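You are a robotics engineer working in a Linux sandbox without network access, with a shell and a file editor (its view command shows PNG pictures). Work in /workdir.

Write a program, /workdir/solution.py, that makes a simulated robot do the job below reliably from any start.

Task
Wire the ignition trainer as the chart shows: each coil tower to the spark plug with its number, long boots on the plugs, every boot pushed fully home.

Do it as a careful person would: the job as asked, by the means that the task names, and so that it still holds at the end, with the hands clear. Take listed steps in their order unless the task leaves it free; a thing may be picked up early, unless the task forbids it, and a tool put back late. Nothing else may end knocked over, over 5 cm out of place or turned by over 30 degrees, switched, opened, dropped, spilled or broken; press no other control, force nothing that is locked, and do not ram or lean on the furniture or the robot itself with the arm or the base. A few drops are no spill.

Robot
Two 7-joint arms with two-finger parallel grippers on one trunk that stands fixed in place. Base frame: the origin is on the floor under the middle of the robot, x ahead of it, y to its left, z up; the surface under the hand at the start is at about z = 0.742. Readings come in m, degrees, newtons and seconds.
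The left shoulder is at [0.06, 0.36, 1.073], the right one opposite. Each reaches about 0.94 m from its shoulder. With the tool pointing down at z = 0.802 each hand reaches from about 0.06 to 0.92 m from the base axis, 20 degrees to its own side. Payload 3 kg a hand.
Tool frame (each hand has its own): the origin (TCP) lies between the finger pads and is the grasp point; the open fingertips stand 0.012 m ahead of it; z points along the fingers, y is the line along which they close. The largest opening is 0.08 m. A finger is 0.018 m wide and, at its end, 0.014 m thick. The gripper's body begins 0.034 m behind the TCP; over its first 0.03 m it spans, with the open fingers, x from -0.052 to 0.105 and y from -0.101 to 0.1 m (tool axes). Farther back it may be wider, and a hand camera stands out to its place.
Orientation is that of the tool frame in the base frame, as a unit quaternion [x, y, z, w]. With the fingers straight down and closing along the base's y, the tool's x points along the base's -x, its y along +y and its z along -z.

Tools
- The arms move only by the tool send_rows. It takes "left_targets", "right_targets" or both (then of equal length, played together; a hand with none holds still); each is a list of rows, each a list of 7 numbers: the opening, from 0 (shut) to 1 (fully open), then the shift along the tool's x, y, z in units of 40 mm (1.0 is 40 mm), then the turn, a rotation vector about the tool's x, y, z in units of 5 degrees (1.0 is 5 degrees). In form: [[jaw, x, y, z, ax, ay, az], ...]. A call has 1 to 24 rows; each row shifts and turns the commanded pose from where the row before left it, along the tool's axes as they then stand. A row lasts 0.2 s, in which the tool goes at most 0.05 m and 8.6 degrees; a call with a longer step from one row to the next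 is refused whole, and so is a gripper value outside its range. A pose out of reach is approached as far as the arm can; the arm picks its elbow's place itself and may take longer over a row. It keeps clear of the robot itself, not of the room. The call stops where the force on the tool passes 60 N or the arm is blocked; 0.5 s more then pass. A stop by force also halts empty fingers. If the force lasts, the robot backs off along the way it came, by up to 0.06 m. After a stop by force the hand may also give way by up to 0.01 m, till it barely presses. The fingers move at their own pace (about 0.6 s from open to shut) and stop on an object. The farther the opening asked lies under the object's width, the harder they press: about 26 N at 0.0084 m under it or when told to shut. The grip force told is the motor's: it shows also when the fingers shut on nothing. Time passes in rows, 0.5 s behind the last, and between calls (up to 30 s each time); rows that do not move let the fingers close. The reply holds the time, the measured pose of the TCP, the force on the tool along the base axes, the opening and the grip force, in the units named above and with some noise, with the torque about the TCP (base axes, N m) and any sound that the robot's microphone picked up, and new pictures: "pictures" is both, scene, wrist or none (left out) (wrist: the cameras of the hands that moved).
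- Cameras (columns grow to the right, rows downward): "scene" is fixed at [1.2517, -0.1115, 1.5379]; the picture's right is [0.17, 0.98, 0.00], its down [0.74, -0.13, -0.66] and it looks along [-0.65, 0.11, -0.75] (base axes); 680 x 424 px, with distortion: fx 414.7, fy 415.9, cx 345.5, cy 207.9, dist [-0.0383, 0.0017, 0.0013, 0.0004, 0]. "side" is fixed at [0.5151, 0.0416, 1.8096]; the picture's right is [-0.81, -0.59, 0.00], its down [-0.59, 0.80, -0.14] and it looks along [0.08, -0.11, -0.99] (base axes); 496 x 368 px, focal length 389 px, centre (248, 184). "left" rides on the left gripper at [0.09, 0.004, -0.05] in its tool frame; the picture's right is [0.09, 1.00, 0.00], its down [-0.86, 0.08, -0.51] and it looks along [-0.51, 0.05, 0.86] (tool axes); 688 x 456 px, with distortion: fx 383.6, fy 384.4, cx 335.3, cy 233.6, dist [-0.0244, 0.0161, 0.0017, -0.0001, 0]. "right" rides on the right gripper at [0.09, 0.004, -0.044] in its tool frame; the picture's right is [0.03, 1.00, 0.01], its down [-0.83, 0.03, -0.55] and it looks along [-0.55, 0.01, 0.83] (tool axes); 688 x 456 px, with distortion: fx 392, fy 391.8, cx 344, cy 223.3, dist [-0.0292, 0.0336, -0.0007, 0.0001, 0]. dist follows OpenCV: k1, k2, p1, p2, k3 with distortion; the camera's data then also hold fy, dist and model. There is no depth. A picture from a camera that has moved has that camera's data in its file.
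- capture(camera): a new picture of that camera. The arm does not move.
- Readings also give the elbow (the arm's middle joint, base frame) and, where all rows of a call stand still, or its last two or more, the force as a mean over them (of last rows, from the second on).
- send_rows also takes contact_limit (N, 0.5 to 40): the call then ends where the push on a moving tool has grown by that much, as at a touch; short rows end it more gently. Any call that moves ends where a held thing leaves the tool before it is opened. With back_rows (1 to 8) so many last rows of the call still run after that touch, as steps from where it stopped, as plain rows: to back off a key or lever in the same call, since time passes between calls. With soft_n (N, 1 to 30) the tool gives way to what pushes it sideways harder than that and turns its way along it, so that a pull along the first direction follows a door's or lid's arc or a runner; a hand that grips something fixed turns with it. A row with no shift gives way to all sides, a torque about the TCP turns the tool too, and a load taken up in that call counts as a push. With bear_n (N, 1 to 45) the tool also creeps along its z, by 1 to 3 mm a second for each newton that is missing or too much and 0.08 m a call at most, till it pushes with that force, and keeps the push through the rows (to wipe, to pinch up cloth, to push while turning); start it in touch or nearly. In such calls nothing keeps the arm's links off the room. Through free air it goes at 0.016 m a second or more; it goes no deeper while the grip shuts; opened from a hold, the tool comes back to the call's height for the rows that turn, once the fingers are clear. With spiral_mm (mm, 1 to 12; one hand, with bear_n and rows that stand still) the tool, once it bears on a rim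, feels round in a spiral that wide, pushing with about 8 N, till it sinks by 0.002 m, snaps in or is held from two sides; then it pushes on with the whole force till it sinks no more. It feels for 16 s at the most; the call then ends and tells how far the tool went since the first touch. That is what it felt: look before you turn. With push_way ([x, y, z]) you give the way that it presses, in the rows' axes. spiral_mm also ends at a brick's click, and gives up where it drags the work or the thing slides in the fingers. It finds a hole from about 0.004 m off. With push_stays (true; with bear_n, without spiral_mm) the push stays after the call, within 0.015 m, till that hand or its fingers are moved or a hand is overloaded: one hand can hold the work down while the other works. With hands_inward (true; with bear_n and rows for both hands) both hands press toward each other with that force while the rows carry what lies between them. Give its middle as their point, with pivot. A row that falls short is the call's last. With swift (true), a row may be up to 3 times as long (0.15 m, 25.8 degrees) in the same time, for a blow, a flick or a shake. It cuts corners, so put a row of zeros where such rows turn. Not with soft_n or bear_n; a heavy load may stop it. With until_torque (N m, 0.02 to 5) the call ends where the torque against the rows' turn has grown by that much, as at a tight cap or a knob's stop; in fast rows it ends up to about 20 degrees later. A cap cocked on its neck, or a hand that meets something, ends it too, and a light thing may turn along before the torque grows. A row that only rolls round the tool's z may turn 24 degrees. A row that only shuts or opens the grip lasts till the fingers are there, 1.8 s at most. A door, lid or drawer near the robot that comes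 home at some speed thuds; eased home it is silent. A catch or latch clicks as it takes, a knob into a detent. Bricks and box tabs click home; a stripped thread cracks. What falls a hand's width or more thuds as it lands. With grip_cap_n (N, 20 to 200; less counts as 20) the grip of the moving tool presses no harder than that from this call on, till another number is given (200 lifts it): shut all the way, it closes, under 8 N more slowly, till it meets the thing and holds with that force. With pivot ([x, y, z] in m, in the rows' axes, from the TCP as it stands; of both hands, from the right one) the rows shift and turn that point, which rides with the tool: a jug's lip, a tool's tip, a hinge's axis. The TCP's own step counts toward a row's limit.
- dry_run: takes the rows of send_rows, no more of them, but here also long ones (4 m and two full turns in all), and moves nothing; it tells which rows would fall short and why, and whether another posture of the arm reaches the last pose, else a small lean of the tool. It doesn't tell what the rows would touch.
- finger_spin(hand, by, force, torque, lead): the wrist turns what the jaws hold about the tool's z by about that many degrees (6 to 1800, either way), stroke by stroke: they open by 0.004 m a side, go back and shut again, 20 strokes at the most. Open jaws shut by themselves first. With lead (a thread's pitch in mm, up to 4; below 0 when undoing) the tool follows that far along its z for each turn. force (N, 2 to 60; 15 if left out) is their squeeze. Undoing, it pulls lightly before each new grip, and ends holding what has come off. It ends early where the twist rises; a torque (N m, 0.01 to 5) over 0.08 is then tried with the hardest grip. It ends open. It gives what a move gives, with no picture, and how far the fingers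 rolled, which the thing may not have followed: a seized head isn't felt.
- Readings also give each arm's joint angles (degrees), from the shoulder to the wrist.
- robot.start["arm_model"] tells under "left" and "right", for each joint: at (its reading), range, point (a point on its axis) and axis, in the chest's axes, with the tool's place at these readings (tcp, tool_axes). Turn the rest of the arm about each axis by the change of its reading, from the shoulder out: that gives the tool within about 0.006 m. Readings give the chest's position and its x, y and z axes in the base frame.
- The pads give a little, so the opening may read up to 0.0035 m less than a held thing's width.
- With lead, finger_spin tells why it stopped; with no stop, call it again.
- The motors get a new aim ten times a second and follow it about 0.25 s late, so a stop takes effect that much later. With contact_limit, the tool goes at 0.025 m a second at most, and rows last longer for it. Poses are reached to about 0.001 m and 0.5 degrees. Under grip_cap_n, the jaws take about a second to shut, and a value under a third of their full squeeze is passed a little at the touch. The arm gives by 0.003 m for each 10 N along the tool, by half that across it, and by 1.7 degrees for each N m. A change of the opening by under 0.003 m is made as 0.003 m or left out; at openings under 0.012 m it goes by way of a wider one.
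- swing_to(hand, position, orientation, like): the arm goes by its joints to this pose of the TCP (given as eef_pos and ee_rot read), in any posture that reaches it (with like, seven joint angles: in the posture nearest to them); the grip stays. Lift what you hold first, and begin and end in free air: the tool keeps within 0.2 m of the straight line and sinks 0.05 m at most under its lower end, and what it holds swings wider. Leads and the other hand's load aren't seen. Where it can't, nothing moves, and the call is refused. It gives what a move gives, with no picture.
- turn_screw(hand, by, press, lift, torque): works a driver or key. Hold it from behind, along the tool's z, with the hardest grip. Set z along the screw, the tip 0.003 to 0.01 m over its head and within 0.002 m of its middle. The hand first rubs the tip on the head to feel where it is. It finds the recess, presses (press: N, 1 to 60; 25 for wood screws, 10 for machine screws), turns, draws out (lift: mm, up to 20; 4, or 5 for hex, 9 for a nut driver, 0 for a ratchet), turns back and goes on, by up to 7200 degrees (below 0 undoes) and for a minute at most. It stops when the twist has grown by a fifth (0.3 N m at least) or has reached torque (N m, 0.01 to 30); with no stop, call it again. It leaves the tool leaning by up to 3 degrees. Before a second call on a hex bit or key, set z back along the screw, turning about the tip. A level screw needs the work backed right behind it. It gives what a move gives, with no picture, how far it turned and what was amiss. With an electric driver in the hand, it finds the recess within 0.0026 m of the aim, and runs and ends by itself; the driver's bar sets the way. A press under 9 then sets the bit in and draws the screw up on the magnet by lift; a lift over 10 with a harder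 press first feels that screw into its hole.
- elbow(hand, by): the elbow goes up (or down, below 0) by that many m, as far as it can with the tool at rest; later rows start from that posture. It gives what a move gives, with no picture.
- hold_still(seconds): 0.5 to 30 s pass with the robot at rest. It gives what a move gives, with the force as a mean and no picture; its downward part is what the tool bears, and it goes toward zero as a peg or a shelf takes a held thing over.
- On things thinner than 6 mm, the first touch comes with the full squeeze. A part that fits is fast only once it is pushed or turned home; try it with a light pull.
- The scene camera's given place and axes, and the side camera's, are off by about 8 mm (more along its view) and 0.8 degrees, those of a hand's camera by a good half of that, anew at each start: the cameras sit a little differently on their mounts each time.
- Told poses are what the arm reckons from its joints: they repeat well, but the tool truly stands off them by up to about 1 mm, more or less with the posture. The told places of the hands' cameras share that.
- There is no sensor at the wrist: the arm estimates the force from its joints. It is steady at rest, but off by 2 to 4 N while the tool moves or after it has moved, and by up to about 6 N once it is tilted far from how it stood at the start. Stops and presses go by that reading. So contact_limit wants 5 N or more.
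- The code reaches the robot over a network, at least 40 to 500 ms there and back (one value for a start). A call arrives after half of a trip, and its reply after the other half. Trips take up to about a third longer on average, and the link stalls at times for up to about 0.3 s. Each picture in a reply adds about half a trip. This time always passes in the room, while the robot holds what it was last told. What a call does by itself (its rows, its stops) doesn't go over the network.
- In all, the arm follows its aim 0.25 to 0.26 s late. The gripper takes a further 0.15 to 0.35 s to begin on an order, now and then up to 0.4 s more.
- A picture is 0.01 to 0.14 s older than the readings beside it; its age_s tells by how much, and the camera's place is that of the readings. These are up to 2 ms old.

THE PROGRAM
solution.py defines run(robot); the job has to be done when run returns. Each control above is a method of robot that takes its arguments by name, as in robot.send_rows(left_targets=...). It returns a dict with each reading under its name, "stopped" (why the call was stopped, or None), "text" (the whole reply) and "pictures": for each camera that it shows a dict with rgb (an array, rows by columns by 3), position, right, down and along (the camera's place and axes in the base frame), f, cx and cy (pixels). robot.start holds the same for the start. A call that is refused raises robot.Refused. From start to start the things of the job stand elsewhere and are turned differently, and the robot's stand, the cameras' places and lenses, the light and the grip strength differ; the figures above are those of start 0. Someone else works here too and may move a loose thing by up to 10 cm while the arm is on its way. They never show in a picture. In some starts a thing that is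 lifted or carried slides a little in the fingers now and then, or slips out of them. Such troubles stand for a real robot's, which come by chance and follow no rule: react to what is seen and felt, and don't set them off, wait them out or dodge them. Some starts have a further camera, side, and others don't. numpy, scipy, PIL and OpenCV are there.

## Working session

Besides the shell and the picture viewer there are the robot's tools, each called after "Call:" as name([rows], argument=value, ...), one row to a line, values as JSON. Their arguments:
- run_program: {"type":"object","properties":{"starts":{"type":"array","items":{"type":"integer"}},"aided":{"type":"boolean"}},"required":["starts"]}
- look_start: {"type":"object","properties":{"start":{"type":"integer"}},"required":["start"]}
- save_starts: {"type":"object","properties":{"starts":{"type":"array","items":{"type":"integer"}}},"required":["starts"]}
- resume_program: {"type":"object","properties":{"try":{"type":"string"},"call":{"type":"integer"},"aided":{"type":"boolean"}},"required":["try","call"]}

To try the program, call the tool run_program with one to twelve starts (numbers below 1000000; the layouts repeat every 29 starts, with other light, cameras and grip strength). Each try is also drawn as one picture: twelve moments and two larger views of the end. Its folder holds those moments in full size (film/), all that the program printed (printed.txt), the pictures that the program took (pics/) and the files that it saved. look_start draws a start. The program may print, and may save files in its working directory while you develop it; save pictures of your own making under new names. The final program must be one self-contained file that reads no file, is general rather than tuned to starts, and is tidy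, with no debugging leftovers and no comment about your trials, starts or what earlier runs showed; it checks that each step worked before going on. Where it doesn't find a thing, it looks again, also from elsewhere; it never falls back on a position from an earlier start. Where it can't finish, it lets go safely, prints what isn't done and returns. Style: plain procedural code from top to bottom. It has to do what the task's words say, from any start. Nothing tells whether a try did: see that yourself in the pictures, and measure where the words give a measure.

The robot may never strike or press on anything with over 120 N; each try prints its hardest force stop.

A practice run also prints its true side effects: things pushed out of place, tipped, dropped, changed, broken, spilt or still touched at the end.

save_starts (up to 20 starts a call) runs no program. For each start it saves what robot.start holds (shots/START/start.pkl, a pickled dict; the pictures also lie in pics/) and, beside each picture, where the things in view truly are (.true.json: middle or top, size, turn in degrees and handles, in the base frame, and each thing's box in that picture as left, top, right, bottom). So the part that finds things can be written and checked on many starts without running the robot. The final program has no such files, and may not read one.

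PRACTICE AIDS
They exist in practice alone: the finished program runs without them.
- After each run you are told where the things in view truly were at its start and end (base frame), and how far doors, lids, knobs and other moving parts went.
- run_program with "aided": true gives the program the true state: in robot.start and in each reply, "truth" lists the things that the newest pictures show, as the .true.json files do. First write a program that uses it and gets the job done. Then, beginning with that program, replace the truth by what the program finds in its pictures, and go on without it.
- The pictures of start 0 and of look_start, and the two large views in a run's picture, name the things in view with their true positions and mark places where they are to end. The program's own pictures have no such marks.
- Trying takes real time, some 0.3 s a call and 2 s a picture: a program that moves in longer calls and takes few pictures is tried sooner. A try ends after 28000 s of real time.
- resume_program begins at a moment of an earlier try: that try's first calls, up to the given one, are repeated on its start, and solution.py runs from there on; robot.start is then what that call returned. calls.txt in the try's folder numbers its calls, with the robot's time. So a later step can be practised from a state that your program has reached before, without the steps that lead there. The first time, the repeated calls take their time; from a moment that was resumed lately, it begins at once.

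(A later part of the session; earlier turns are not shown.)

```bash
cd /workdir && cat src/g_cables.py src/h_plan.py
```

```text
# ---------------------------------------------------------------- tracing the cables

def cable_view(view, boots):
    """The view with two maps: where a cable would not be hidden by a finger, boot or post, and red."""
    clear = view["maps"][..., 0].copy()
    rods = [(np.array([[0, y, POST_Z], [0.04, y, POST_Z]]), 0.007) for y in POST_Y]
    rods += [(boot_point(boot, np.array([0.012, boot["kind"]["length"] - 0.006])), 0.01)
             for boot in boots if boot["score"] > SURE_BOOT]
    for ends, radius in rods:
        width = 2 * radius * view["focal"][0] / max((ends[0] - view["place"]) @ view["axes"][:, 2], 0.1)
        cv2.line(clear, *project(view, ends).round().astype(int).tolist(), 0, max(round(width), 1))
    return dict(view, maps=np.dstack([clear, view["maps"][..., 1]]))


def cable_costs(views, points, directions):
    """How unlike a cable with that direction each point looks: about 0 on one and 1 beside it."""
    total, count = 0, 1e-6
    for view in views:
        side = 0.004 * unit(np.cross(view["place"] - points, directions))
        values = sample(view["maps"], project(view, np.stack([points, points + side, points - side])))
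        seen, (middle, left, right) = values[0, :, 0], values[..., 1]
        ridge = np.clip((middle - np.maximum(left, right)) / (0.6 * middle + 0.03), 0, 1)
        total, count = total + seen * (np.clip(1 - middle / 0.45, 0, 1) + 0.25 * (1 - ridge)), count + seen
    unseen = 0.15 * np.clip(2 - count, 0, 1) + 0.25 * np.clip(1 - count, 0, 1)
    height = points[:, 2] - CABLE_RADIUS
    sunk = np.minimum(-100 * (height + 0.001), np.where(points[:, 0] < SAFE_X, 0.1, np.inf))
    return total / count + unseen + np.maximum(0.4 * height, sunk) + behind_posts(points)


def overlap(gaps):
    """1 where two points, that far apart, are on the same stretch of cable; else 0."""
    return np.clip(3.2 - 500 * np.sqrt(gaps ** 2 @ [1, 1, 0.3]), 0, 1)


def best_of_each(keys, most):
    """Of rows that are sorted from best to worst, the indices of the first few with each key."""
    codes = np.floor(keys).astype(np.int64) @ 1009 ** np.arange(keys.shape[1])
    order = np.argsort(codes, kind="stable")
    rank = np.arange(len(order)) - np.searchsorted(codes[order], codes[order])
    return np.sort(order[rank < most])


def trace(views, boot, length, taken):
    """The likely courses of that much cable from a boot on, best first, with their costs. They shun taken points."""
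    random, tree = np.random.default_rng(0), cKDTree(taken)
    paths, costs = boot_point(boot, np.array([[0, -TRACE_STEP]])), np.zeros(1)
    for _ in range(round(length / TRACE_STEP) - 1):
        parents = np.arange(5000) % len(paths)
        before = unit(paths[:, -1] - paths[:, -2])[parents]
        ways = unit(before + random.normal(size=(5000, 3)) * random.uniform(0.04, 0.33, (5000, 1)))
        points = paths[parents, -1] + TRACE_STEP * ways
        totals = costs[parents] + BEND_COST * ((ways - before) ** 2).sum(1) + cable_costs(views, points, ways)
        totals += overlap(paths[parents] - points[:, None]).max(1)
        totals += 0.5 * overlap(taken[tree.query(points)[1]] - points)
        kept = np.argsort(totals)
        kept = kept[best_of_each(np.c_[points[kept] / 0.002, ways[kept] / 0.2], 1)]
        kept = kept[best_of_each(points[kept] / [0.007, 0.007, 0.012], 10)][:400]
        paths, costs = np.concatenate([paths[parents[kept]], points[kept, None]], 1), totals[kept]
    return paths[:200], costs[:200]


def trace_half(views, boot, taken):
    return trace(views, boot, CABLE_LENGTH / 2 - TRACE_STEP, taken)


def join_halves(one, other):
    """The best whole cable that two traced halves make, if it has to have a lead's length, and its cost."""
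    chords = other[0][None, :, -1] - one[0][:, None, -1]
    ways = [unit(paths[:, -1] - paths[:, -2]) for paths, _ in (one, other)]
    bends = ((unit(chords) - ways[0][:, None]) ** 2).sum(2) + ((unit(chords) + ways[1]) ** 2).sum(2)
    steps = one[0].shape[1]
    excess = np.linalg.norm(chords, axis=2) + 2 * (steps - 1) * TRACE_STEP - CABLE_LENGTH
    (first, rows), (second, columns) = (np.unique(paths.reshape(-1, 3), axis=0, return_inverse=True)
                                        for paths, _ in (one, other))
    shared = overlap(first[:, None] - second)[:, columns.reshape(-1, steps)].max(2)[rows.reshape(-1, steps)].sum(1)
    costs = one[1][:, None] + other[1] + 0.6 * BEND_COST * bends + (excess / 0.006) ** 2 + np.maximum(shared - 2, 0)
    i, j = np.unravel_index(costs.argmin(), costs.shape)
    return np.r_[one[0][i], other[0][j, ::-1]], costs.min()


def pair_boots(job, views, longs, shorts, taken):
    """The leads, best first: each has its two boots, its cable, and how much worse any other pairing would be."""
    halves = [[trace_half(views, boot, taken) for boot in boots] for boots in (longs, shorts)]
    cables, gains = {}, np.zeros((len(longs), len(shorts)))
    for i, j in np.ndindex(gains.shape):
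        cables[i, j], cost = join_halves(halves[0][i], halves[1][j])
        unmoved = any(alike(shorts[j], boot) for boot in job["lying"].get(longs[i]["post"], []))
        gains[i, j] = max(20 * (min(longs[i]["score"], 0.8) + min(shorts[j]["score"], 0.8)) - 12 * unmoved - cost, 0)
    pairs = linear_sum_assignment(-gains)
    leads = []
    for i, j in sorted(zip(*pairs), key=lambda pair: -gains[pair]):
        others = gains.copy()
        others[i, j] = 0
        margin = gains[pairs].sum() - others[linear_sum_assignment(-others)].sum()
        if gains[i, j] > 0:
            leads.append({"boots": [longs[i], shorts[j]], "cable": cables[i, j], "margin": margin})
            leads[-1]["gain"] = gains[i, j]  #DBG
    return leads


def home_boot(post):
    kind = LONG if post in PLUGS else SHORT
    return {"kind": kind, "pose": np.array([kind["home"], POST_Y[post], POST_Z, 0, 0]), "score": 1, "post": post}


def find_leads(job, views):
    """The leads in the views. Where a boot has no mate, the mate is guessed from the cable's course."""
    seated = {post: home_boot(post) for post in job["seated"]}
    boots = []
    for kind in (LONG, SHORT):
        home = [boot for boot in seated.values() if boot["kind"] is kind]
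        boots.append([boot for boot in home if job["partner"][boot["post"]] not in seated] + find_boots(views, kind, home))
    views = [cable_view(view, boots[0] + boots[1] + list(seated.values())) for view in views]
    leads, taken = [], LABELS
    for plug in PLUGS:
        if plug in seated and job["partner"][plug] in seated:
            ends = [seated[plug], seated[job["partner"][plug]]]
            cable, cost = join_halves(*(trace_half(views, boot, taken) for boot in ends))
            leads.append({"boots": ends, "cable": cable, "margin": np.inf})
            leads[-1]["gain"] = 32 - cost  #DBG
    taken = np.concatenate([LABELS] + [lead["cable"] for lead in leads])
    leads = (leads + pair_boots(job, views, *boots, taken))[:6]
    for boot in sorted(boots[0] + boots[1], key=lambda each: -each["score"]):
        wanted = boot["post"] is not None or len(leads) < 6 and boot["score"] > SURE_BOOT
        if wanted and not any(alike(boot, other) for lead in leads for other in lead["boots"]):
            cable = trace(views, boot, CABLE_LENGTH, np.concatenate([LABELS] + [lead["cable"] for lead in leads]))[0][0]
            order, kind = (1, SHORT) if boot["kind"] is LONG else (-1, LONG)
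            mate = {"kind": kind, "pose": np.r_[cable[-1], yaw_of(cable[-2] - cable[-5]), 0], "score": 0, "post": None}
            leads.append({"boots": [boot, mate][::order], "cable": cable[::order], "margin": 0})
            leads[-1]["gain"] = 0  #DBG
    return leads


def loose_boots(lead):
    return [boot for boot in lead["boots"] if boot["post"] is None]


def survey(job):
    """Look over the table with both hands, never from quite the same places, and longer if something is in doubt."""
    job["jaw"] = {hand: 1.0 for hand in SIDES}
    job["views"], leads = [], []
    for place in LOOKOUTS + job["random"].uniform(-1, 1, (len(LOOKOUTS), 3)) * [0.03, 0.01, 4]:
        move_both(job, {hand: lookout(job, hand, *place) for hand in SIDES})
        job["views"] += [look(job, hand) for hand in SIDES]
        if len(job["views"]) in (6, 10):
            leads = find_leads(job, job["views"])
            log(job, 'survey', len(job["views"]), describe(leads))  #DBG
            if len(leads) == 6 and all(lead["margin"] > SURE_PAIR * (len(loose_boots(lead)) == 1) for lead in leads):
                break
    event(job, 'survey', ids=[v['id'] for v in job["views"]], leads=leads)  #DBG
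    return leads


# ---------------------------------------------------------------- choosing what to do next

def lead_balls(lead):
    """A lead as a chain of balls [x, y, z, radius, cost of a finger's touch, cost of the hand's touch]."""
    ends = []
    for boot in lead["boots"]:
        along = np.linspace(0.006, boot["kind"]["length"] - 0.006, BOOT_BALLS)
        costs = [4, 4] if boot["post"] is None else [100, 100]
        ends.append(np.c_[boot_point(boot, along), np.tile([boot["kind"]["radius"], *costs], (BOOT_BALLS, 1))])
    return np.r_[ends[0][::-1], np.c_[lead["cable"], np.tile([CABLE_RADIUS, 0.7, 0.1], (len(lead["cable"]), 1))], ends[1]]


def trainer_balls():
    """The posts, and the edges of the plate, the heads, their covers and the chart, as balls."""
    balls = [[x, y, POST_Z, radius] for y in POST_Y[PLUGS] for x, radius in [(-0.009, 0.0035), (0.002, 0.006)]]
    balls += [[x, y, POST_Z, radius] for y in POST_Y for x, radius in [(0.007, 0.007), (0.017, 0.007), (0.03, 0.01)]]
    for x, z, end in [(0.03, 0.002, 0.36), (0.04, 0.03, 0.33), (0.04, 0.075, 0.33), (0.075, 0.1, 0.33),
                      (0.12, 0.1, 0.36), (0.13, 0.25, 0.36)]:
        balls += [[x, y, z, 0.006] for y in np.linspace(-end, end, 60)]
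    return np.c_[balls, np.full((len(balls), 2), 100)]


def crowding(job, hand, pose, opening, balls, margin=0.003):
    """The cost of all that the hand would touch, or nearly, as it goes along its fingers to the pose."""
    x, y, z = ((balls[:, :3] - pose[:3]) @ tool_axes(pose)).T
    (tip, _, thin), (root, wide, thick) = FINGER_SECTIONS
    lens = job["mount"][hand][0]
    jaws = np.max([abs(x) - wide, abs(y) - opening / 2 - np.interp(z, [root, tip], [thick, thin]), z - tip], 0)
    body = np.max([abs(x) - 0.042, abs(y) - 0.102, z - root], 0)
    camera = np.max([abs(x - lens[0] - 0.005) - 0.03, abs(y - lens[1]) - 0.025, z - lens[2] - 0.016], 0)
    gaps = np.c_[jaws, np.minimum(body, camera)] - balls[:, 3:4]
    return (balls[:, 4:] * np.clip(1 - gaps / margin, 0, 1.5)).sum()


def strain(job, hand, pose):
    """A cost that rises as the pose nears the limits of the arm."""
    reach, turn = stretch(job, hand, pose), abs(wrist_turn(job, hand, pose)[0])
    across = -SIDES[hand] * pose[1]
    return (np.maximum([(reach - 0.65) / 0.025, (0.29 - reach) / 0.025, (turn - 125) / 12, across / 0.25], 0) ** 3).sum()


def grasp_at(hand, point, angles, radius):
    """A grasp on a round thing whose axis runs through the point, with the fingertips just off the table."""
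    opening = 2 * radius + 0.009 if radius > CABLE_RADIUS else 0.022
    pose = np.r_[point, angles]
    slopes = np.abs(tool_axes(pose)[2])
    lowest = point[2] - slopes @ [FINGER_SECTIONS[0][1], opening / 2 + FINGER_SECTIONS[0][2], FINGERTIP]
    depth = max(0.003, ((0.002 if radius > CABLE_RADIUS else 0.0005) - lowest) / slopes[2])
    return {"hand": hand, "pose": drawn_back(pose, depth), "depth": depth, "opening": opening, "radius": radius}


def boot_grasp(hand, boot, grip, pitch, roll):
    """A grasp on a boot, grip from its tail, with the camera over its cable."""
    grasp = grasp_at(hand, boot_point(boot, grip), [boot["pose"][3], boot["pose"][4] + pitch, roll], boot["kind"]["radius"])
    return dict(grasp, boot=boot, grip=grip, pitch=pitch, roll=roll)


def post_pose(grasp, post, short_by):
    """The pose at which the held boot is that much short of home on the post."""
    point = boot_point(home_boot(post), grasp["grip"] - short_by)
    return drawn_back(np.r_[point, 0, grasp["pitch"], 0], grasp["depth"])


def repeats(places, pose, within):
    """A cost for trying again what has been tried at one of the places."""
    return 2.5 * sum(np.linalg.norm(pose[:3] - place) < within for place in places)


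def grasp_cost(job, grasp, balls):
    hand, pose = grasp["hand"], grasp["pose"]
    lens_z = pose[2] + tool_axes(pose)[2] @ job["mount"][hand][0]
    return (crowding(job, hand, pose, grasp["opening"], balls) + strain(job, hand, pose) + repeats(job["failed"], pose, 0.02)
            + abs(pose[4]) / 25 + abs(pose[5]) / 4 + 100 * (lens_z < 0.03 or grasp["depth"] > FINGERTIP + 0.001))


def grasps_for(job, lead, boot, others):
    """All grasps, with their costs, on a loose boot and on its half of the cable."""
    order = 1 if boot["kind"] is LONG else -1
    own, cable = lead_balls(lead)[::order], lead["cable"][::order]
    on_boot, on_cable = [], []
    if boot["score"] > 0.45:
        for choice in itertools.product(SIDES, [boot], boot["kind"]["grips"], (0, 8, 15), (0, 6, -6)):
            grasp = boot_grasp(*choice)
            cost = grasp_cost(job, grasp, np.r_[others, own[BOOT_BALLS + 2:]])
            on_boot.append(dict(grasp, cost=cost + 20 * (grasp["grip"] - 0.025), slack=CABLE_LENGTH))
    for k in range(3, 40, 2):
        balls = np.r_[others, np.delete(own, np.arange(-2, 3) + BOOT_BALLS + k, 0)]
        for hand, turn, pitch in itertools.product(SIDES, (0, 22, -22, 180, 158, -158), (0, 15, -15, -30)):
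            grasp = grasp_at(hand, cable[k], [yaw_of(cable[k - 1] - cable[k + 1]) + turn, pitch, 0], CABLE_RADIUS)
            steepness = abs(unit(cable[k - 1] - cable[k + 1])[2])
            cost = grasp_cost(job, grasp, balls) + abs(np.sin(np.radians(turn))) + 3 * steepness
            cost += k * (0.15 if seated_boot(lead) else 0.02)
            on_cable.append(dict(grasp, cost=cost, boot=boot, pitch=pitch, piece=cable[k - 2:k + 3], slack=CABLE_LENGTH - k * TRACE_STEP))
    return on_boot, on_cable


def seated_boot(lead):
    return next((boot for boot in lead["boots"] if boot["post"] is not None), None)


def open_posts(job, lead):
    """The posts that the lead's next boot may go on: a free plug, or the one that matches its first boot's."""
    if seated_boot(lead):
        return [job["partner"][seated_boot(lead)["post"]]]
    return [plug for plug in PLUGS if not {plug, job["partner"][plug]} & job["seated"]]


def plug_cost(job, lead, leads, plug):
    """What speaks against taking this loose lead to that plug now.

    It should not lie under another lead nor come to lie on a loose one, its bend should carry its
    short boot to the plug's outer side, and leads that lie far out need the plugs on their side.
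    """
    side, cable, cost = np.sign(POST_Y[plug]), lead["cable"], 0
    spare = sum(side * POST_Y[post] > 0 for post in open_posts(job, lead)) - 1
    for other in (each for each in leads if each is not lead):
        apart, nearest = cKDTree(other["cable"][:, :2]).query(cable[:, :2])
        cost += (apart < 0.006) @ np.clip(0.4 + 100 * (other["cable"][nearest, 2] - cable[:, 2]), 0, 0.8)
        if not seated_boot(other):
            x, y, _, _, weights, _ = lead_balls(other).T
            outside = side * (y - POST_Y[plug])
            covered = (x > -0.21) & (side * (y - POST_Y[job["partner"][plug]]) > -0.02) & (outside < 0.27)
            cost += covered @ (weights * np.where(outside < 0.02, 0.06, 0.02))
            spare -= side * other["boots"][0]["pose"][1] > 0.15
    steps = np.diff(cable[::3], axis=0)
    course = np.unwrap(np.arctan2(steps[:, 1], steps[:, 0]))
    return cost + 5 * (side * (course[-1] - course[0]) > 0) + 8 * (spare < 0)


def way_to_post(plan, start):
    """The poses through which the held boot goes to its post: where it is lifted, and where it is lowered."""
    before = post_pose(plan, plan["post"], plan["boot"]["kind"]["depth"] + 0.01)
    if seated_boot(plan["lead"]):
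        over = np.r_[-0.07, (start[1] + before[1]) / 2, 0.22, before[3:]]
        return [at_height(start, 0.13), over], [over, at_height(before, 0.13), before]
    outside = np.r_[-0.07, before[1] + 0.25 * np.sign(before[1]), 0.33, before[3:]]
    return way_up(start, HANG), [at_height(outside, HANG), outside, raised(before, 0.03), before]


def way_up(start, height):
    """The poses that lift a lead, away from the posts and from the table's edge."""
    clear = start + [np.clip(-0.16 - start[0], -0.08, 0.05), 0, 0, 0, 0, 0]
    return [raised(start, 0.02), at_height(clear, min(height, HIGH)), at_height(clear, height)]


def way_to_clear_place(job, plan, start):
    """The poses through which what is held goes to a place where its boot lies free and handy."""
    hand, pose, boot, fixed = plan["hand"], plan["pose"], plan["boot"], seated_boot(plan["lead"])
    chord = boot_point(boot, 0.05) - drawn_back(pose, -plan["depth"])[:3]
    posts = [np.array([0, POST_Y[post] * (1 if fixed else 2), POST_Z, 0, 15, 0]) for post in open_posts(job, plan["lead"])]
    reach = {each: min([strain(job, each, post) for post in posts], default=0) for each in SIDES}
    tree, options = cKDTree(plan["others"][:, :2]), []
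    for x, y, yaw in itertools.product(np.arange(-0.25, -0.03, 0.03), np.arange(-0.6, 0.61, 0.03), range(-100, 101, 20)):
        later = np.array([x, y, 0.014, yaw, 0, 0])
        point = np.r_[x, y, plan["radius"]] - (np.linalg.norm(chord) - 0.025) * heading(yaw)
        goal = grasp_at(hand, point, [pose[3] + yaw - yaw_of(chord), plan["pitch"], 0], plan["radius"])["pose"]
        leg = later[:2] - np.outer(np.linspace(-0.03, 0.23, 14), heading(yaw)[:2])
        cost = 2 * np.linalg.norm(goal[:2] - start[:2]) + strain(job, hand, goal) + repeats(job["laid"], goal, 0.05)
        cost += crowding(job, hand, goal, plan["opening"], plan["others"])
        cost += 0.5 * crowding(job, hand, later, 0.028, plan["others"], 0.03)
        cost += min(strain(job, each, later) + reach[each] for each in SIDES)
        if fixed:
            cost += 30 * np.linalg.norm(leg[-1] - [-0.22, fixed["pose"][1]])
            cost += 100 * max(np.linalg.norm(goal[:3] - fixed["pose"][:3]) - 0.8 * plan["slack"], 0)
        else:
            cost += 0.4 * np.clip(1.5 - tree.query(leg)[0] / 0.06, 0, 1).sum()
            cost += 100 * max(SAFE_X + 0.06 * abs(heading(yaw)[1]) - leg[:, 0].min(), leg[:, 0].max() + 0.01, 0)
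        options.append((cost, goal, yaw))
    _, goal, yaw = min(options, key=lambda option: option[0])
    if fixed:
        return way_up(start, 0.13), [at_height(goal, 0.13), raised(goal, 0.002)]
    return way_up(start, HANG), [at_height(goal, HANG) + np.r_[0.07 * heading(yaw), 0, 0, 0], raised(goal, 0.002)]


def make_plans(job, leads):
    """All that could be done next, best first: to put a boot on a post, or to lay it where it is handier."""
    plans = []
    for lead in filter(loose_boots, leads):
        others = np.concatenate([trainer_balls()] + [lead_balls(each) for each in leads if each is not lead])
        if seated_boot(lead):
            costs = {post: -15 for post in open_posts(job, lead)}
        else:
            overhang = max(SAFE_X - lead["cable"][:, 0].mean(), 0)
            costs = {plug: plug_cost(job, lead, leads, plug) - min(200 * overhang, 8) for plug in open_posts(job, lead)}
        for boot in loose_boots(lead):
            on_boot, on_cable = grasps_for(job, lead, boot, others)
            options = [(grasp, None, 3 + min(costs.values(), default=0)) for grasp in on_boot + on_cable]
            if lead["margin"] >= SURE_PAIR or not seated_boot(lead):
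                options += [(grasp, post, costs[post] + strain(job, grasp["hand"], post_pose(grasp, post, 0)))
                            for grasp in on_boot for post in costs
                            if post in boot["kind"]["posts"] and SIDES[grasp["hand"]] * POST_Y[post] > -0.15]
            plans += [dict(grasp, post=post, lead=lead, others=others, cost=grasp["cost"] + cost)
                      for grasp, post, cost in options if grasp["cost"] < 25 and cost < 40]
    return sorted(plans, key=lambda plan: plan["cost"])


def way_for(job, plan, start):
    return way_to_clear_place(job, plan, start) if plan["post"] is None else way_to_post(plan, start)


def choose_plan(job, leads):
    """The best plan that the arm can follow from end to end."""
    refused = []
    for plan in make_plans(job, leads):
        hand, pose = plan["hand"], plan["pose"]
        key = (hand, plan["post"], *np.round(pose / [0.03, 0.03, 1, 40, 7, 100]))
        if key not in refused and len(refused) < 40:
            up, down = way_for(job, plan, pose)
            plan["goal"] = down[-1]  #DBG
            move_both(job, {each: lookout(job, each, *REST) for each in SIDES if each != hand})
            if can_follow(job, hand, at_height(pose, HIGH), pose, *up, *down):
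                return plan
            refused.append(key)
    return None
```

```bash
cd /workdir && cat src/i_act.py src/t_main.py src/dbg.py src/z_dbg.py
```

```text
# ---------------------------------------------------------------- handling the leads

def seen_again(job, plan):
    """The plan, corrected by a close look from above its grasp; None if the lead is no longer there."""
    view = look(job, plan["hand"])
    if "piece" in plan:
        piece = plan["piece"]
        ways = unit(np.gradient(piece, axis=0))
        shifts = np.outer(np.arange(-0.006, 0.0061, 0.001), unit(np.cross(ways[2], [0, 0, 1])))
        costs = [cable_costs([view, view], piece + shift, ways).mean() + 20 * np.linalg.norm(shift) for shift in shifts]
        log(job, 'cable again', np.round(costs, 2))  #DBG
        return dict(plan, pose=plan["pose"] + np.r_[shifts[np.argmin(costs)], 0, 0, 0]) if min(costs) < 0.6 else None
    old = plan["boot"]
    boot = fit_boot([view] * 2 + job["views"], old["kind"], old["pose"], [0.002, 0.002, 0.002, 5, 4])
    close = boot_scores([view], old["kind"], boot["pose"][None])[0]
    log(job, 'boot again', mm(old["pose"]), mm(boot["pose"]), round(boot["score"], 2), round(close, 2))  #DBG
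    if close < 0.35:
        return None
    if boot_point(boot, plan["grip"])[2] < old["kind"]["radius"] + 0.0025 and abs(boot["pose"][4]) < 6:
        boot["pose"][[2, 4]] = old["kind"]["radius"], 0
    return dict(plan, **boot_grasp(plan["hand"], boot, plan["grip"], plan["pitch"], plan["roll"]))


def let_go(job, hand, opening):
    set_jaw(job, hand, opening)
    move(job, hand, drawn_back(pose_of(job, hand), 0.05), contact_limit=15)


def rise(job, hand):
    """Raise the empty hand. Where a cable holds it back, it turns and slips out from under it."""
    for turn in (0, 30, -60, 60, -60):
        here = pose_of(job, hand)
        aside = here + np.r_[0.03 * heading(here[3]), turn, 0, 0] * (turn != 0)
        aside[[0, 2]] = min(aside[0], max(here[0], -0.06)), max(here[2] - 0.02 * (turn != 0), min(here[2], 0.12))
        if move(job, hand, aside, drawn_back(aside, max(HIGH + 0.03 - aside[2], 0)), contact_limit=15):
            return


def pick_up(job, plan):
    """Take hold as planned. Gives the plan with the grasp as it turned out, or None."""
    hand = plan["hand"]
    job["jaw"][hand] = plan["opening"] / FULL_OPENING
    above = drawn_back(plan["pose"], 0.07)
    plan = move(job, hand, at_height(above, max(HIGH, above[2])), above) and seen_again(job, plan)
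    if not plan:
        return None
    pose = plan["pose"]
    if move(job, hand, drawn_back(pose, 0.035), step=0.02):
        move(job, hand, pose, step=0.012, contact_limit=8)
    depth = plan["depth"] + (pose[:3] - pose_of(job, hand)[:3]) @ tool_axes(pose)[:, 2]
    if depth < FINGERTIP + 0.001:
        squeeze = 2 * plan["radius"] - set_jaw(job, hand, 0)
        log(job, 'shut', 'depth %.1f (%.1f) squeeze %.1f' % (1000 * depth, 1000 * plan["depth"], 1000 * squeeze), job["reply"][hand + "_gripper_force"])  #DBG
        if -0.0015 < squeeze < 0.004:
            return dict(plan, depth=depth)
    let_go(job, hand, plan["opening"])
    return None


def holds(job, plan):
    return job["reply"][plan["hand"] + "_finger_gap"] > 2 * plan["radius"] - 0.005


def carry(job, plan):
    """Carry what is held to its post, or without one to a clear place. True if it has come there."""
    hand = plan["hand"]
    up, down = way_for(job, plan, pose_of(job, hand))
    guard = {"contact_limit": 15}
    if move(job, hand, *up, **guard) and move(job, hand, down[0], step=0.03, **(guard if seated_boot(plan["lead"]) else {})):
        move(job, hand, *down[1:], contact_limit=12)
    return holds(job, plan) and np.linalg.norm(pose_of(job, hand)[:3] - down[-1][:3]) < 0.03


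def lay_down(job, plan):
    """Lower what is held till it touches down, clear of the posts, and let it go."""
    hand, here = plan["hand"], pose_of(job, plan["hand"])
    low = grasp_at(hand, np.r_[here[:2], plan["radius"] + 0.002], here[3:], plan["radius"])["pose"]
    while crowding(job, hand, low, plan["opening"], trainer_balls(), 0.01) > 0:
        low[0] -= 0.01
    if holds(job, plan) and here[2] > 0.035:
        move(job, hand, at_height(low, here[2]), low, contact_limit=10)
    job["laid"].append(pose_of(job, hand)[:3])
    let_go(job, hand, plan["opening"])


def grip_now(job, plan):
    """How far from its tail the held boot is gripped now, by the hand's camera; None if that isn't seen."""
    pose = pose_of(job, plan["hand"])
    axis = heading(pose[3], pose[4] - plan["pitch"])
    offset = tail_offset(look(job, plan["hand"]), drawn_back(pose, -plan["depth"])[:3] - plan["grip"] * axis, axis)
    log(job, 'in hand', offset)  #DBG
    return None if offset is None else plan["grip"] - offset


def snapped(job):
    return "snap" in str(job["reply"].get("heard"))


def push_hard(job, hand, by):
    """Push straight toward the trainer, slowly, by that much at most. True if a boot snaps home."""
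    move(job, hand, pose_of(job, hand) + [by, 0, 0, 0, 0, 0], step=max(0.0018, by / 23), contact_limit=40)
    return snapped(job)


def put_on(job, plan):
    """Push the held boot on its post, feeling for the tip. Gives whether it is on, and whether it snapped home."""
    hand, post, kind = plan["hand"], plan["post"], plan["boot"]["kind"]
    before = post_pose(plan, post, kind["depth"] + 0.01)
    for lift in (0, 0.004, -0.004):
        grip = grip_now(job, plan) if holds(job, plan) else None
        if grip is None or not TAPER < grip < kind["length"] - 0.004:
            break
        held = dict(plan, grip=grip)
        move(job, hand, raised(post_pose(held, post, kind["depth"] + 0.004), lift), contact_limit=15)
        way = tool_axes(pose_of(job, hand))[0].tolist()
        send(job, {hand: still_rows(job, hand, 4)}, bear_n=36, spiral_mm=6, push_way=way)
        off = post_pose(held, post, 0) - pose_of(job, hand)
        log(job, 'off', mm(-off))  #DBG
        if snapped(job) or off[0] < kind["depth"] / 2 and np.linalg.norm(off[1:3]) < 0.008:
            return True, snapped(job) or push_hard(job, hand, max(off[0], 0) + 0.018)
        move(job, hand, np.r_[before[0], pose_of(job, hand)[1:]], before, step=0.01)
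    return False, False


def short_of_home(view, post):
    """How far the boot on the post lacks of being home, by a close view; None if none is seen there."""
    offset = tail_offset(view, home_boot(post)["pose"][:3], heading(0))
    log(None, 'home?', post, offset)  #DBG
    return None if offset is None else -offset


def press_home(job, hand, post, pitch, heard):
    """Check the boot on the post, and press on its shoulder from behind till it is home. True if it is."""
    tail = home_boot(post)["pose"][:3]
    for attempt in range(3):
        lack = short_of_home(look(job, hand), post)
        home = lack is not None and lack < HOME_WITHIN * (2 if heard else 1)
        if lack is None or home and (heard or attempt) or attempt == 2:
            return home
        behind = drawn_back(np.r_[tail - [max(lack, 0) + 0.012, 0, 0], 0, pitch, 0], 0.003)
        move(job, hand, raised(behind, 0.04), behind, step=0.012, contact_limit=10)
        set_jaw(job, hand, 0.0092)
        heard = push_hard(job, hand, max(lack, 0) + 0.03)
        move(job, hand, behind, step=0.01)
        let_go(job, hand, 0.027)


def carry_out(job, plan):
    """Do what the plan says. True if it worked."""
    hand, post = plan["hand"], plan["post"]
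    plan = pick_up(job, plan)
    if not plan:
        return False
    arrived = carry(job, plan)
    if arrived and post is not None:
        on, heard = put_on(job, plan)
        if on:
            let_go(job, hand, plan["opening"])
            if press_home(job, hand, post, plan["pitch"], heard):
                job["seated"].add(post)
            return post in job["seated"]
        carry(job, dict(plan, post=None))
    lay_down(job, plan)
    return arrived and post is None


def check_posts(job):
    """Take a close look at every seated boot; press it home if it has worked loose, or note that it is off."""
    for hand, side in SIDES.items():
        move_both(job, {each: lookout(job, each, *REST) for each in SIDES})
        job["jaw"][hand] = 0.027 / FULL_OPENING
        for post in sorted((post for post in job["seated"] if side * POST_Y[post] > 0), key=lambda post: -abs(POST_Y[post])):
            move(job, hand, np.r_[home_boot(post)["pose"][:2] + [0.02, 0], 0.13, 0, 8, 0])
            lack = short_of_home(look(job, hand), post)
            if (lack is None or lack > HOME_WITHIN) and not press_home(job, hand, post, 8, False):
                job["seated"].remove(post)
        rise(job, hand)


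# ---------------------------------------------------------------- the job

def wire(job):
    """Wire the trainer. Gives what is left undone, or None."""
    views = find_trainer(job)
    numbers = views and read_numbers(views)
    if numbers is None:
        return "the trainer and its numbers were not found, and no lead is fitted"
    job["partner"] = [next(k for k in range(12) if k != post and numbers[k] == numbers[post]) for post in range(12)]
    for _ in range(MOST_STEPS):
        leads = survey(job)
        plan = choose_plan(job, leads)
        if plan is None:
            continue
        log(job, 'PLAN', plan["hand"], 'long' if plan["boot"]["kind"] is LONG else 'short', 'cable %.0f' % (1000 * (CABLE_LENGTH - plan["slack"])) if "piece" in plan else 'boot', 'post', plan["post"], 'cost %.1f' % plan["cost"], mm(plan["pose"]), '->', mm(plan["goal"]))  #DBG
        event(job, 'plan', plan={k: v for k, v in plan.items() if k != 'others'})  #DBG
        if not carry_out(job, plan):
            log(job, 'FAILED')  #DBG
            job["failed"].append(plan["pose"][:3])
        elif plan["post"] is not None:
            job["lying"][plan["post"]] = [lead["boots"][1] for lead in leads]
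            job["laid"] = []
        rise(job, plan["hand"])
        if len(job["seated"]) == 12:
            check_posts(job)
        if len(job["seated"]) == 12:
            return None
    names = [("plug " if post in PLUGS else "tower ") + str(numbers[post]) for post in range(12) if post not in job["seated"]]
    return "no boot is home on " + ", ".join(names)


def run(robot):
    start = robot.start
    job = {"robot": robot, "reply": start, "jaw": {hand: 1.0 for hand in SIDES}, "random": np.random.default_rng(0),
           "shoulder": {hand: np.add(start["chest position"], start["arm_model"][hand]["point"][0]) for hand in SIDES},
           "seated": set(), "failed": [], "laid": [], "lying": {}}
    undone = wire(job)
    move_both(job, {hand: lookout(job, hand, *REST) for hand in SIDES})
    print("Not done: " + undone if undone else "All six leads are fitted.")
    print('time %.0f plans %d failed %d pics %d' % (job['reply']['time'], sum(e['kind'] == 'plan' for e in EVENTS), len(job['failed']), len(KEPT)))  #DBG
import pickle, time, copy, traceback
np.set_printoptions(precision=4, suppress=True, linewidth=200)
KEPT = []
EVENTS = []
LINES = []
def log(job, *a):
    LINES.append('[%.0f p%d] ' % (job['reply']['time'] if job and 'reply' in job else -1, len(KEPT)) + ' '.join(map(str, a)))
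def mm(p):
    return '(' + ' '.join(['%.1f' % (1000 * v) for v in p[:3]] + ['%.0f' % v for v in p[3:]]) + ')'
def note(job, rows, options):
    r = job['reply']
    if r['stopped'] or r.get('heard') or options:
        for h in rows:
            log(job, '   ', h, mm(pose_of(job, h)), 'F', np.round(np.array(r[h + '_force']) @ about_z(job['frame'][3])), 'gap', r[h + '_finger_gap'], {k: v for k, v in options.items() if k != 'push_way'}, r['stopped'] or '', 'HEARD ' + str(r['heard']) if r.get('heard') else '')
def describe(leads):
    return ' | '.join('%s g%.0f m%.0f' % (' '.join('P%d' % b['post'] if b['post'] is not None else '%.0f,%.0f:%.1f' % (*(100 * b['pose'][:2]), b['score']) for b in l['boots']), l['gain'], l['margin']) for l in leads)
def keep(job, picture):
    picture['id'] = len(KEPT)
    KEPT.append(dict(picture, rgb=cv2.imencode('.jpg', picture['rgb'].astype(np.uint8), [cv2.IMWRITE_JPEG_QUALITY, 97, cv2.IMWRITE_JPEG_SAMPLING_FACTOR, cv2.IMWRITE_JPEG_SAMPLING_FACTOR_444])[1], reply={k: v for k, v in job['reply'].items() if k not in ('pictures', 'text', 'arm_model')}))
def event(job, kind, **k):
    EVENTS.append(dict(kind=kind, job=copy.deepcopy({a: b for a, b in job.items() if a not in ('robot', 'reply', 'views')}), time=job['reply']['time'], **copy.deepcopy(k)))
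def dump():
    pickle.dump((KEPT, EVENTS), open('kept.pkl', 'wb'))
    open('log.txt', 'w').write('\n'.join(LINES) + '\n')
_run = run
def run(robot):
    try:
        _run(robot)
    finally:
        dump()
```

```bash
cd /workdir && cat off.py y7.py sk.py story.py pl.sh lg.sh ed.py mkjob.py exp.sh; ls; ls runs | tail -30
```

```text
"""offline helpers"""
import pickle,glob,os,sys,time
import numpy as np
from mont import mont
def build(*names):
    g={}
    for n in names:
        exec(compile(open(f'/workdir/src/{n}.py').read(),f'/workdir/src/{n}.py','exec'),g)
    return g
ALL=['a_head','dbg']+sorted(os.path.basename(f)[:-3] for f in glob.glob('/workdir/src/[b-s]_*.py'))
G=build(*ALL)
globals().update({k:v for k,v in G.items() if not k.startswith('__')})
def load_run(d):
    K,E=pickle.load(open(f'/workdir/runs/{d}/kept.pkl','rb'))
    for k in K:
        if k['rgb'].ndim<3: k['rgb']=cv2.imdecode(k['rgb'],1)
    def fix(b): b['kind']=LONG if b['kind']['length']>.05 else SHORT
    for e in E:
        for l in e.get('leads',[]):
            for b in l['boots']: fix(b)
    return K,E
def views_of(K,e,ids=None):
    j=e['job']
    return [placed(dict(K[i],rgb=K[i]['rgb'].astype(np.float32)),j['frame'],j['errors']) for i in (ids if ids is not None else e['ids'])]
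RUNS=['007_start17','007_start0']+[f'008_start{i}' for i in (1,2,4,5,6,7,8,19)]
import cv2
COL=[(255,255,0),(0,255,0),(0,255,255),(255,0,255),(60,60,255),(255,255,255),(255,128,0),(0,0,0)]
def draw(v,leads,boots=()):
    im=np.clip(v['rgb']*150/np.median(v['rgb']),0,255).astype(np.uint8).copy()
    for l,c in zip(leads,COL):
        cv2.polylines(im,[(project(v,l['cable'])*8).astype(np.int32)],False,c,1,cv2.LINE_AA,3)
        for b in l['boots']:
            cv2.polylines(im,[(project(v,boot_point(b,np.array([0,b['kind']['length']])))*8).astype(np.int32)],False,c,2,cv2.LINE_AA,3)
    for b in boots:
        cv2.polylines(im,[(project(v,boot_point(b,np.array([0,b['kind']['length']])))*8).astype(np.int32)],False,(0,0,0),1,cv2.LINE_AA,3)
    return im
def desc(leads):
    return ' '.join('%.0f/%.0f/%.0f/z%.0f'%(l['gain'],l['margin'],1000*np.linalg.norm(np.diff(l['cable'],axis=0),axis=1).sum(),1000*l['cable'][:,2].max()) for l in leads)
from off import *
from multiprocessing import Pool
N=[1,3,5,2,4,6,1,4,5,2,3,6]
def one(a):
    d,n=a
    K,E=load_run(d); e=[e for e in E if 'ids' in e][n]; job=e['job']; job.setdefault('seated',set()); job.setdefault('lying',{}); job.setdefault('laid',[]); job.update(failed=[],partner=[next(k for k in range(12) if k!=p and N[k]==N[p]) for p in range(12)]); job['seated']=set(job['seated'])
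    V=[with_maps(job,v) for v in views_of(K,e)]; t1=time.time()
    leads=find_leads(job,V); t0=time.time()
    P=make_plans(job,leads); plan=P[0]; t2=time.time(); up,down=way_for(job,plan,plan['pose'])
    return f"{d} {n} {describe(leads)}\n   {t0-t1:.1f}s {t2-t0:.1f}s {time.time()-t2:.1f}s {len(P)} {plan['hand']} {plan['boot']['kind']['length']} {'piece' in plan} {plan['post']} {plan['cost']:.1f} {mm(plan['pose'])} {mm(down[-1])}"
if __name__=='__main__':
    A=[(d,-1) for d in RUNS] if len(sys.argv)<2 else [(a.split(':')[0],int(n)) for a in sys.argv[1:] for n in a.split(':')[1].split(',')]
    with Pool(2) as P: print(*P.map(one,A,1),sep='\n')
"""top-view sketch helper"""
from off import *
def sketch(leads,t='',c=.003,half=.8,plan=None,marks=()):
    px=lambda p:(np.stack([(half-p[...,1])/c,(.09-p[...,0])/c],-1)*8).astype(np.int32)
    im=np.full((int(.47/c),int(2*half/c),3),90,np.uint8); im[-1]=0; im[:,-1]=0
    for y in POST_Y: cv2.polylines(im,[px(np.array([[0,y],[.04,y]]))],False,(200,200,200),2,cv2.LINE_AA,3)
    for x in (-.1,-.2,-.3): cv2.polylines(im,[px(np.array([[x,-1],[x,1]]))],False,(75,75,75),1,cv2.LINE_AA,3)
    for l,col in zip(leads,COL):
        done=all(x['post'] is not None for x in l['boots'])
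        cv2.polylines(im,[px(l['cable'])],False,(200,40,40) if done else col,1,cv2.LINE_AA,3)
        for x in l['boots']: cv2.polylines(im,[px(boot_point(x,np.array([0.004,x['kind']['length']-.004])))],False,(0,0,0) if x['kind']['length']>.05 else (190,190,215),round(.013/c) if x['score']>.45 else 1,cv2.LINE_AA,3)
    if plan: cv2.arrowedLine(im,*px(np.array([plan['pose'],plan['goal']])).tolist(),(255,160,0) if plan['hand']=='left' else (120,200,255),1,cv2.LINE_AA,3,.08)
    for m in marks: cv2.polylines(im,[px(np.array(m))],False,(255,255,255),1,cv2.LINE_AA,3)
    cv2.putText(im,t,(3,13),0,.45,(255,255,255),1,cv2.LINE_AA)
    return im
if __name__=='__main__':
    ims=[]
    for d in sys.argv[1:]:
        K,E=load_run(d); S=[e for e in E if 'leads' in e]
        if S: ims.append(sketch(S[0]['leads'],d,.002,.52))
    mont(ims,3,'v/a.png')
"""story.py run [first [last]] : top-view sketch of each survey with the plan"""
from off import *
d=sys.argv[1]; K,E=load_run(d)
S=[(e,E[i+1] if i+1<len(E) and E[i+1]['kind']=='plan' else None) for i,e in enumerate(E) if e['kind']=='survey']
a=int(sys.argv[2]) if len(sys.argv)>2 else 0; b=int(sys.argv[3]) if len(sys.argv)>3 else len(S)
ims=[]; c=.003
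px=lambda p:(np.stack([(.8-p[...,1])/c,(.09-p[...,0])/c],-1)*8).astype(np.int32)
for n,(e,p) in list(enumerate(S))[a:b]:
    im=np.full((int(.55/c),int(1.6/c),3),90,np.uint8); im[-1]=0; im[:,-1]=0
    for y in POST_Y: cv2.polylines(im,[px(np.array([[0,y],[.04,y]]))],False,(200,200,200),2,cv2.LINE_AA,3)
    cv2.polylines(im,[px(np.array([[e['job'].get('edge',-.345),-1],[e['job'].get('edge',-.345),1]]))],False,(40,40,40),1,cv2.LINE_AA,3)
    for l,col in zip(e['leads'],COL):
        done=all(x['post'] is not None for x in l['boots'])
        cv2.polylines(im,[px(l['cable'])],False,(200,40,40) if done else col,1,cv2.LINE_AA,3)
        for x in l['boots']: cv2.polylines(im,[px(boot_point(x,np.array([0.004,x['kind']['length']-.004])))],False,(0,0,0) if x['kind'] is LONG else (190,190,215),4 if x['score']>.45 else 1,cv2.LINE_AA,3)
    t='%d t%.0f p%d v%d'%(n,e['time'],e['ids'][0],len(e['ids']))
    if p:
        p=p['plan']; cv2.arrowedLine(im,*px(np.array([p['pose'],p['goal']])).tolist(),(255,160,0) if p['hand']=='left' else (120,200,255),1,cv2.LINE_AA,3,.08); t+=' %s %s'%(p['hand'][0],p['post'])
    cv2.putText(im,t,(3,13),0,.45,(255,255,255),1,cv2.LINE_AA); ims.append(im)
mont(ims,3,'v/a.png')
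#!/bin/bash
# one line per plan
python - "$@" <<'P'
import sys,re
for d in sys.argv[1:]:
    print('==',d); out=[]
    for l in open(f'/workdir/runs/{d}/log.txt'):
        m=re.match(r'\[(\d+) p(\d+)\] PLAN (\w)\w+ (\w)\w+ (.*?) post (\w+) cost (\S+) \((.*?)\) -> \((.*?)\)',l)
        if m:
            f=lambda s:(lambda v:'%.0f,%.0f,%.0f/%s,%s'%(float(v[0])/10,float(v[1])/10,float(v[2])/10,v[3],v[4]))(s.split())
            out.append('%d t%s %s%s %s c%s %s>%s'%(len(out),m[1],m[3].upper(),m[4],m[5].replace('cable ','k').replace('boot',''),m[7],f(m[8]),f(m[9]) if m[6]=='None' else 'P'+m[6]))
        elif out:
            if 'FAILED' in l: out[-1]+=' FAIL'
            if 'snap' in l and 'HEARD' in l: out[-1]+=' snap'
            if 'thud' in l: out[-1]+=' thud'
            if 'changed by as much' in l: out[-1]+=' T'+re.search(r"limit': (\d+)",l)[1]
            if 'passed its limit' in l: out[-1]+=' HIT'+re.search(r'limit at (\d+)',l)[1]
            elif 'stopped' in l and 'changed by' not in l and 'sank' not in l: out[-1]+=' ['+l.split('hand): ')[-1][:28]+']'
    print(*out,sep='\n')
P
#!/bin/bash
# condensed log
grep -v 'contact_limit.: [0-9]*}  *$' /workdir/runs/$1/log.txt | grep -v -E '\] (coil|fit|digits|cable again)|^ ' | sed -E "s/stopped in row [0-9]+ \((left|right) hand\): //; s/; the commanded pose[^H]*//; s/it sank and bears again, or is held from two sides/SANK /; s/the force on the tool changed by as much as was asked/TOUCH /; s/'//g; s/  +/ /g; s/(0\.[0-9]{5})[0-9]+/\1/g"
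def sub(f,a,b):
    s=open('/workdir/src/'+f).read(); assert s.count(a)==1,(f,a,s.count(a)); open('/workdir/src/'+f,'w').write(s.replace(a,b))
def cut(f,a,b,new):
    s=open('/workdir/src/'+f).read(); i=s.index(a); j=s.index(b,i) if b else len(s); open('/workdir/src/'+f,'w').write(s[:i]+new+s[j:])
"""mkjob.py run event_time : prints code that restores the job dict"""
from off import *
K,E=load_run(sys.argv[1]); j=[e for e in E if e['time']<=float(sys.argv[2])][-1]['job']
np.set_printoptions(precision=9,threshold=10**6)
keep={k:j[k] for k in ('frame','errors','mount','focal','shoulder','partner','seated')}
print('from numpy import array\nJOB='+repr(keep))
#!/bin/bash
cd /workdir; ./build.sh; (echo -n "KEYS="; cat keys.txt; cat $1) >> solution.py; python -m py_compile solution.py; date
__pycache__
build.sh
cal4.pkl
dev.py
ed.py
exp.sh
exp1.py
exp2.py
film.py
jobs.pkl
keys.txt
lg.sh
m1.py
m2.py
m3.py
m4.py
m5.log
m5.pkl
m5.py
m6.py
m7.py
mkjob.py
mont.py
off.py
old_collect.py
pics
pics.py
pl.sh
rod.py
rod2.py
runs
shots
sk.py
solution.py
src
src_v1
start0
story.py
sv.py
v
x1.py
x2.py
x3.py
x3lib.py
x4.py
x5.py
xlib.py
y1.py
y2.py
y3.py
y4.py
y5.py
y6.py
y7.py
z1.py
z2.py
z3.py
z4.py
z5.py
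008_start1
008_start19
008_start2
008_start4
008_start5
008_start6
008_start7
008_start8
009_start19
009_start6
010_start12
010_start19
010_start4
010_start6
010_start8
010_start9
011_start0
011_start1
011_start17
011_start19
011_start2
011_start4
011_start6
011_start8
012_start4
013_start4
014_start4
015_start4
016_start19
017_start19
```

```bash
cd /workdir && python sk.py 011_start0 011_start1 011_start2 011_start4 008_start5 011_start6 008_start7 011_start8 010_start9 010_start12 011_start17 011_start19; ls runs/011_start0 runs/011_start0/film | head -40
```

```text
runs/011_start0:
calls.txt
film
film.png
kept.pkl
log.txt
pics
printed.txt
solution.py

runs/011_start0/film:
00_0s.png
01_59s.png
02_92s.png
03_180s.png
04_242s.png
05_379s.png
06_487s.png
07_702s.png
08_912s.png
09_1270s.png
10_1508s.png
11_1692s.png
```

View /workdir/v/a.png

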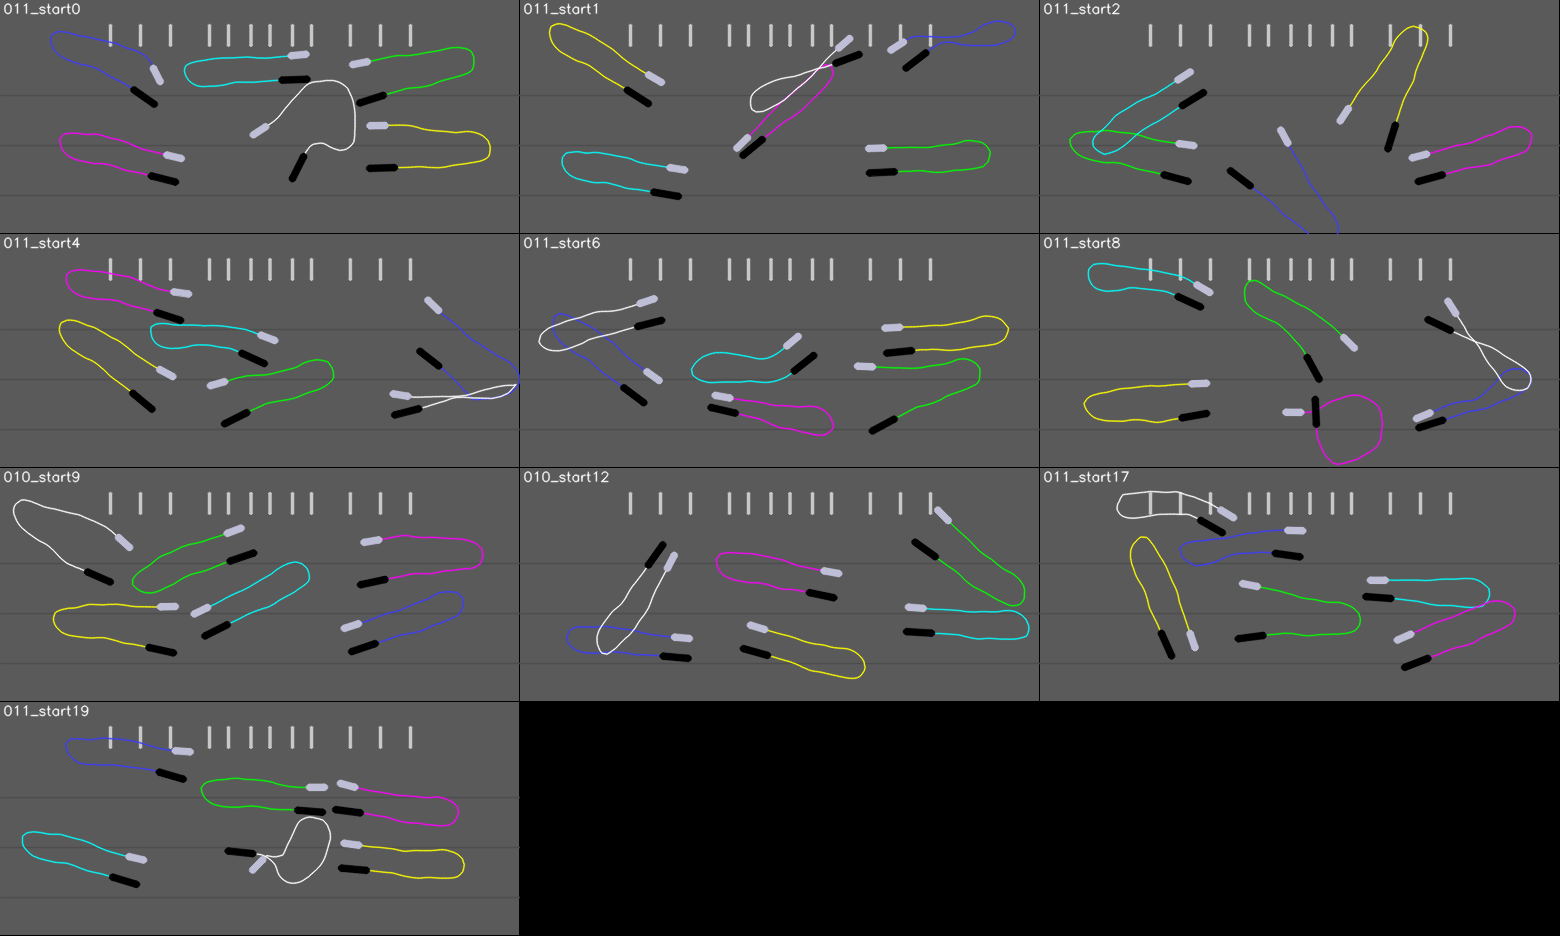

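View /workdir/start0/pics/000_scene.png

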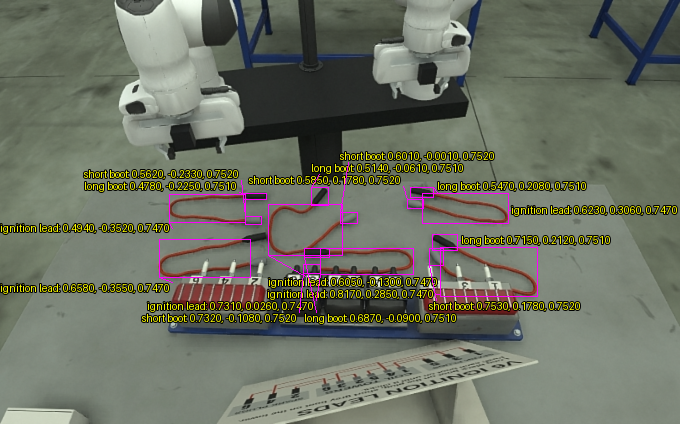

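```bash
cd /workdir && python story.py 011_start6 0 18; ./pl.sh 011_start6
```

```text
== 011_start6
0 t77 Ll  c3.0 -17,-5,1/308,-0>P2 snap
1 t196 Ls k21 c-11.5 -13,44,3/272,0>-21,40,1/276,0
2 t260 Ls  c-11.0 -19,43,2/108,2>P8 snap
3 t349 Rs  c4.8 -17,-16,1/87,-0>-19,-51,2/100,0
4 t433 Rl  c0.1 -14,-24,1/95,0>P3 snap
5 t526 Rs  c-15.0 -14,-39,1/289,1>P9 snap
6 t607 Rl  c0.6 -26,-54,2/109,9>P4 snap
7 t697 Rs  c-15.0 -14,-45,1/289,1>P7 snap
8 t784 Ll k63 c3.3 -29,3,1/243,0>-20,60,1/68,0
9 t870 Ll k21 c8.1 -24,58,1/-133,0>-18,65,1/-100,0 T12
10 t957 Ll k77 c8.3 -20,70,2/-85,0>-20,70,1/-95,0 T12
11 t1041 Ll k119 c8.3 -18,74,3/-108,0>-17,74,1/-107,0 FAIL
12 t1089 Ll k147 c8.5 -18,76,2/-121,0>-19,77,1/-99,0 FAIL
13 t1134 Ll k21 c8.2 -21,64,4/-101,0>-12,64,1/-59,0 FAIL
14 t1171 Ll k91 c3.3 -17,70,4/48,0>-15,71,1/79,0 FAIL
15 t1215 Ls k147 c8.5 -15,72,2/41,0>-16,74,1/72,0 FAIL
16 t1259 Ll k105 c9.0 -19,72,4/-109,0>-15,73,1/-89,0 FAIL
17 t1306 Ls k175 c8.5 -13,75,1/-109,0>-14,74,1/-38,0 FAIL
18 t1352 Rl  c8.7 -25,30,1/224,-3>P5 snap
19 t1452 Rs k63 c-10.6 -13,-36,3/89,0>-8,-40,1/113,0 T12
```

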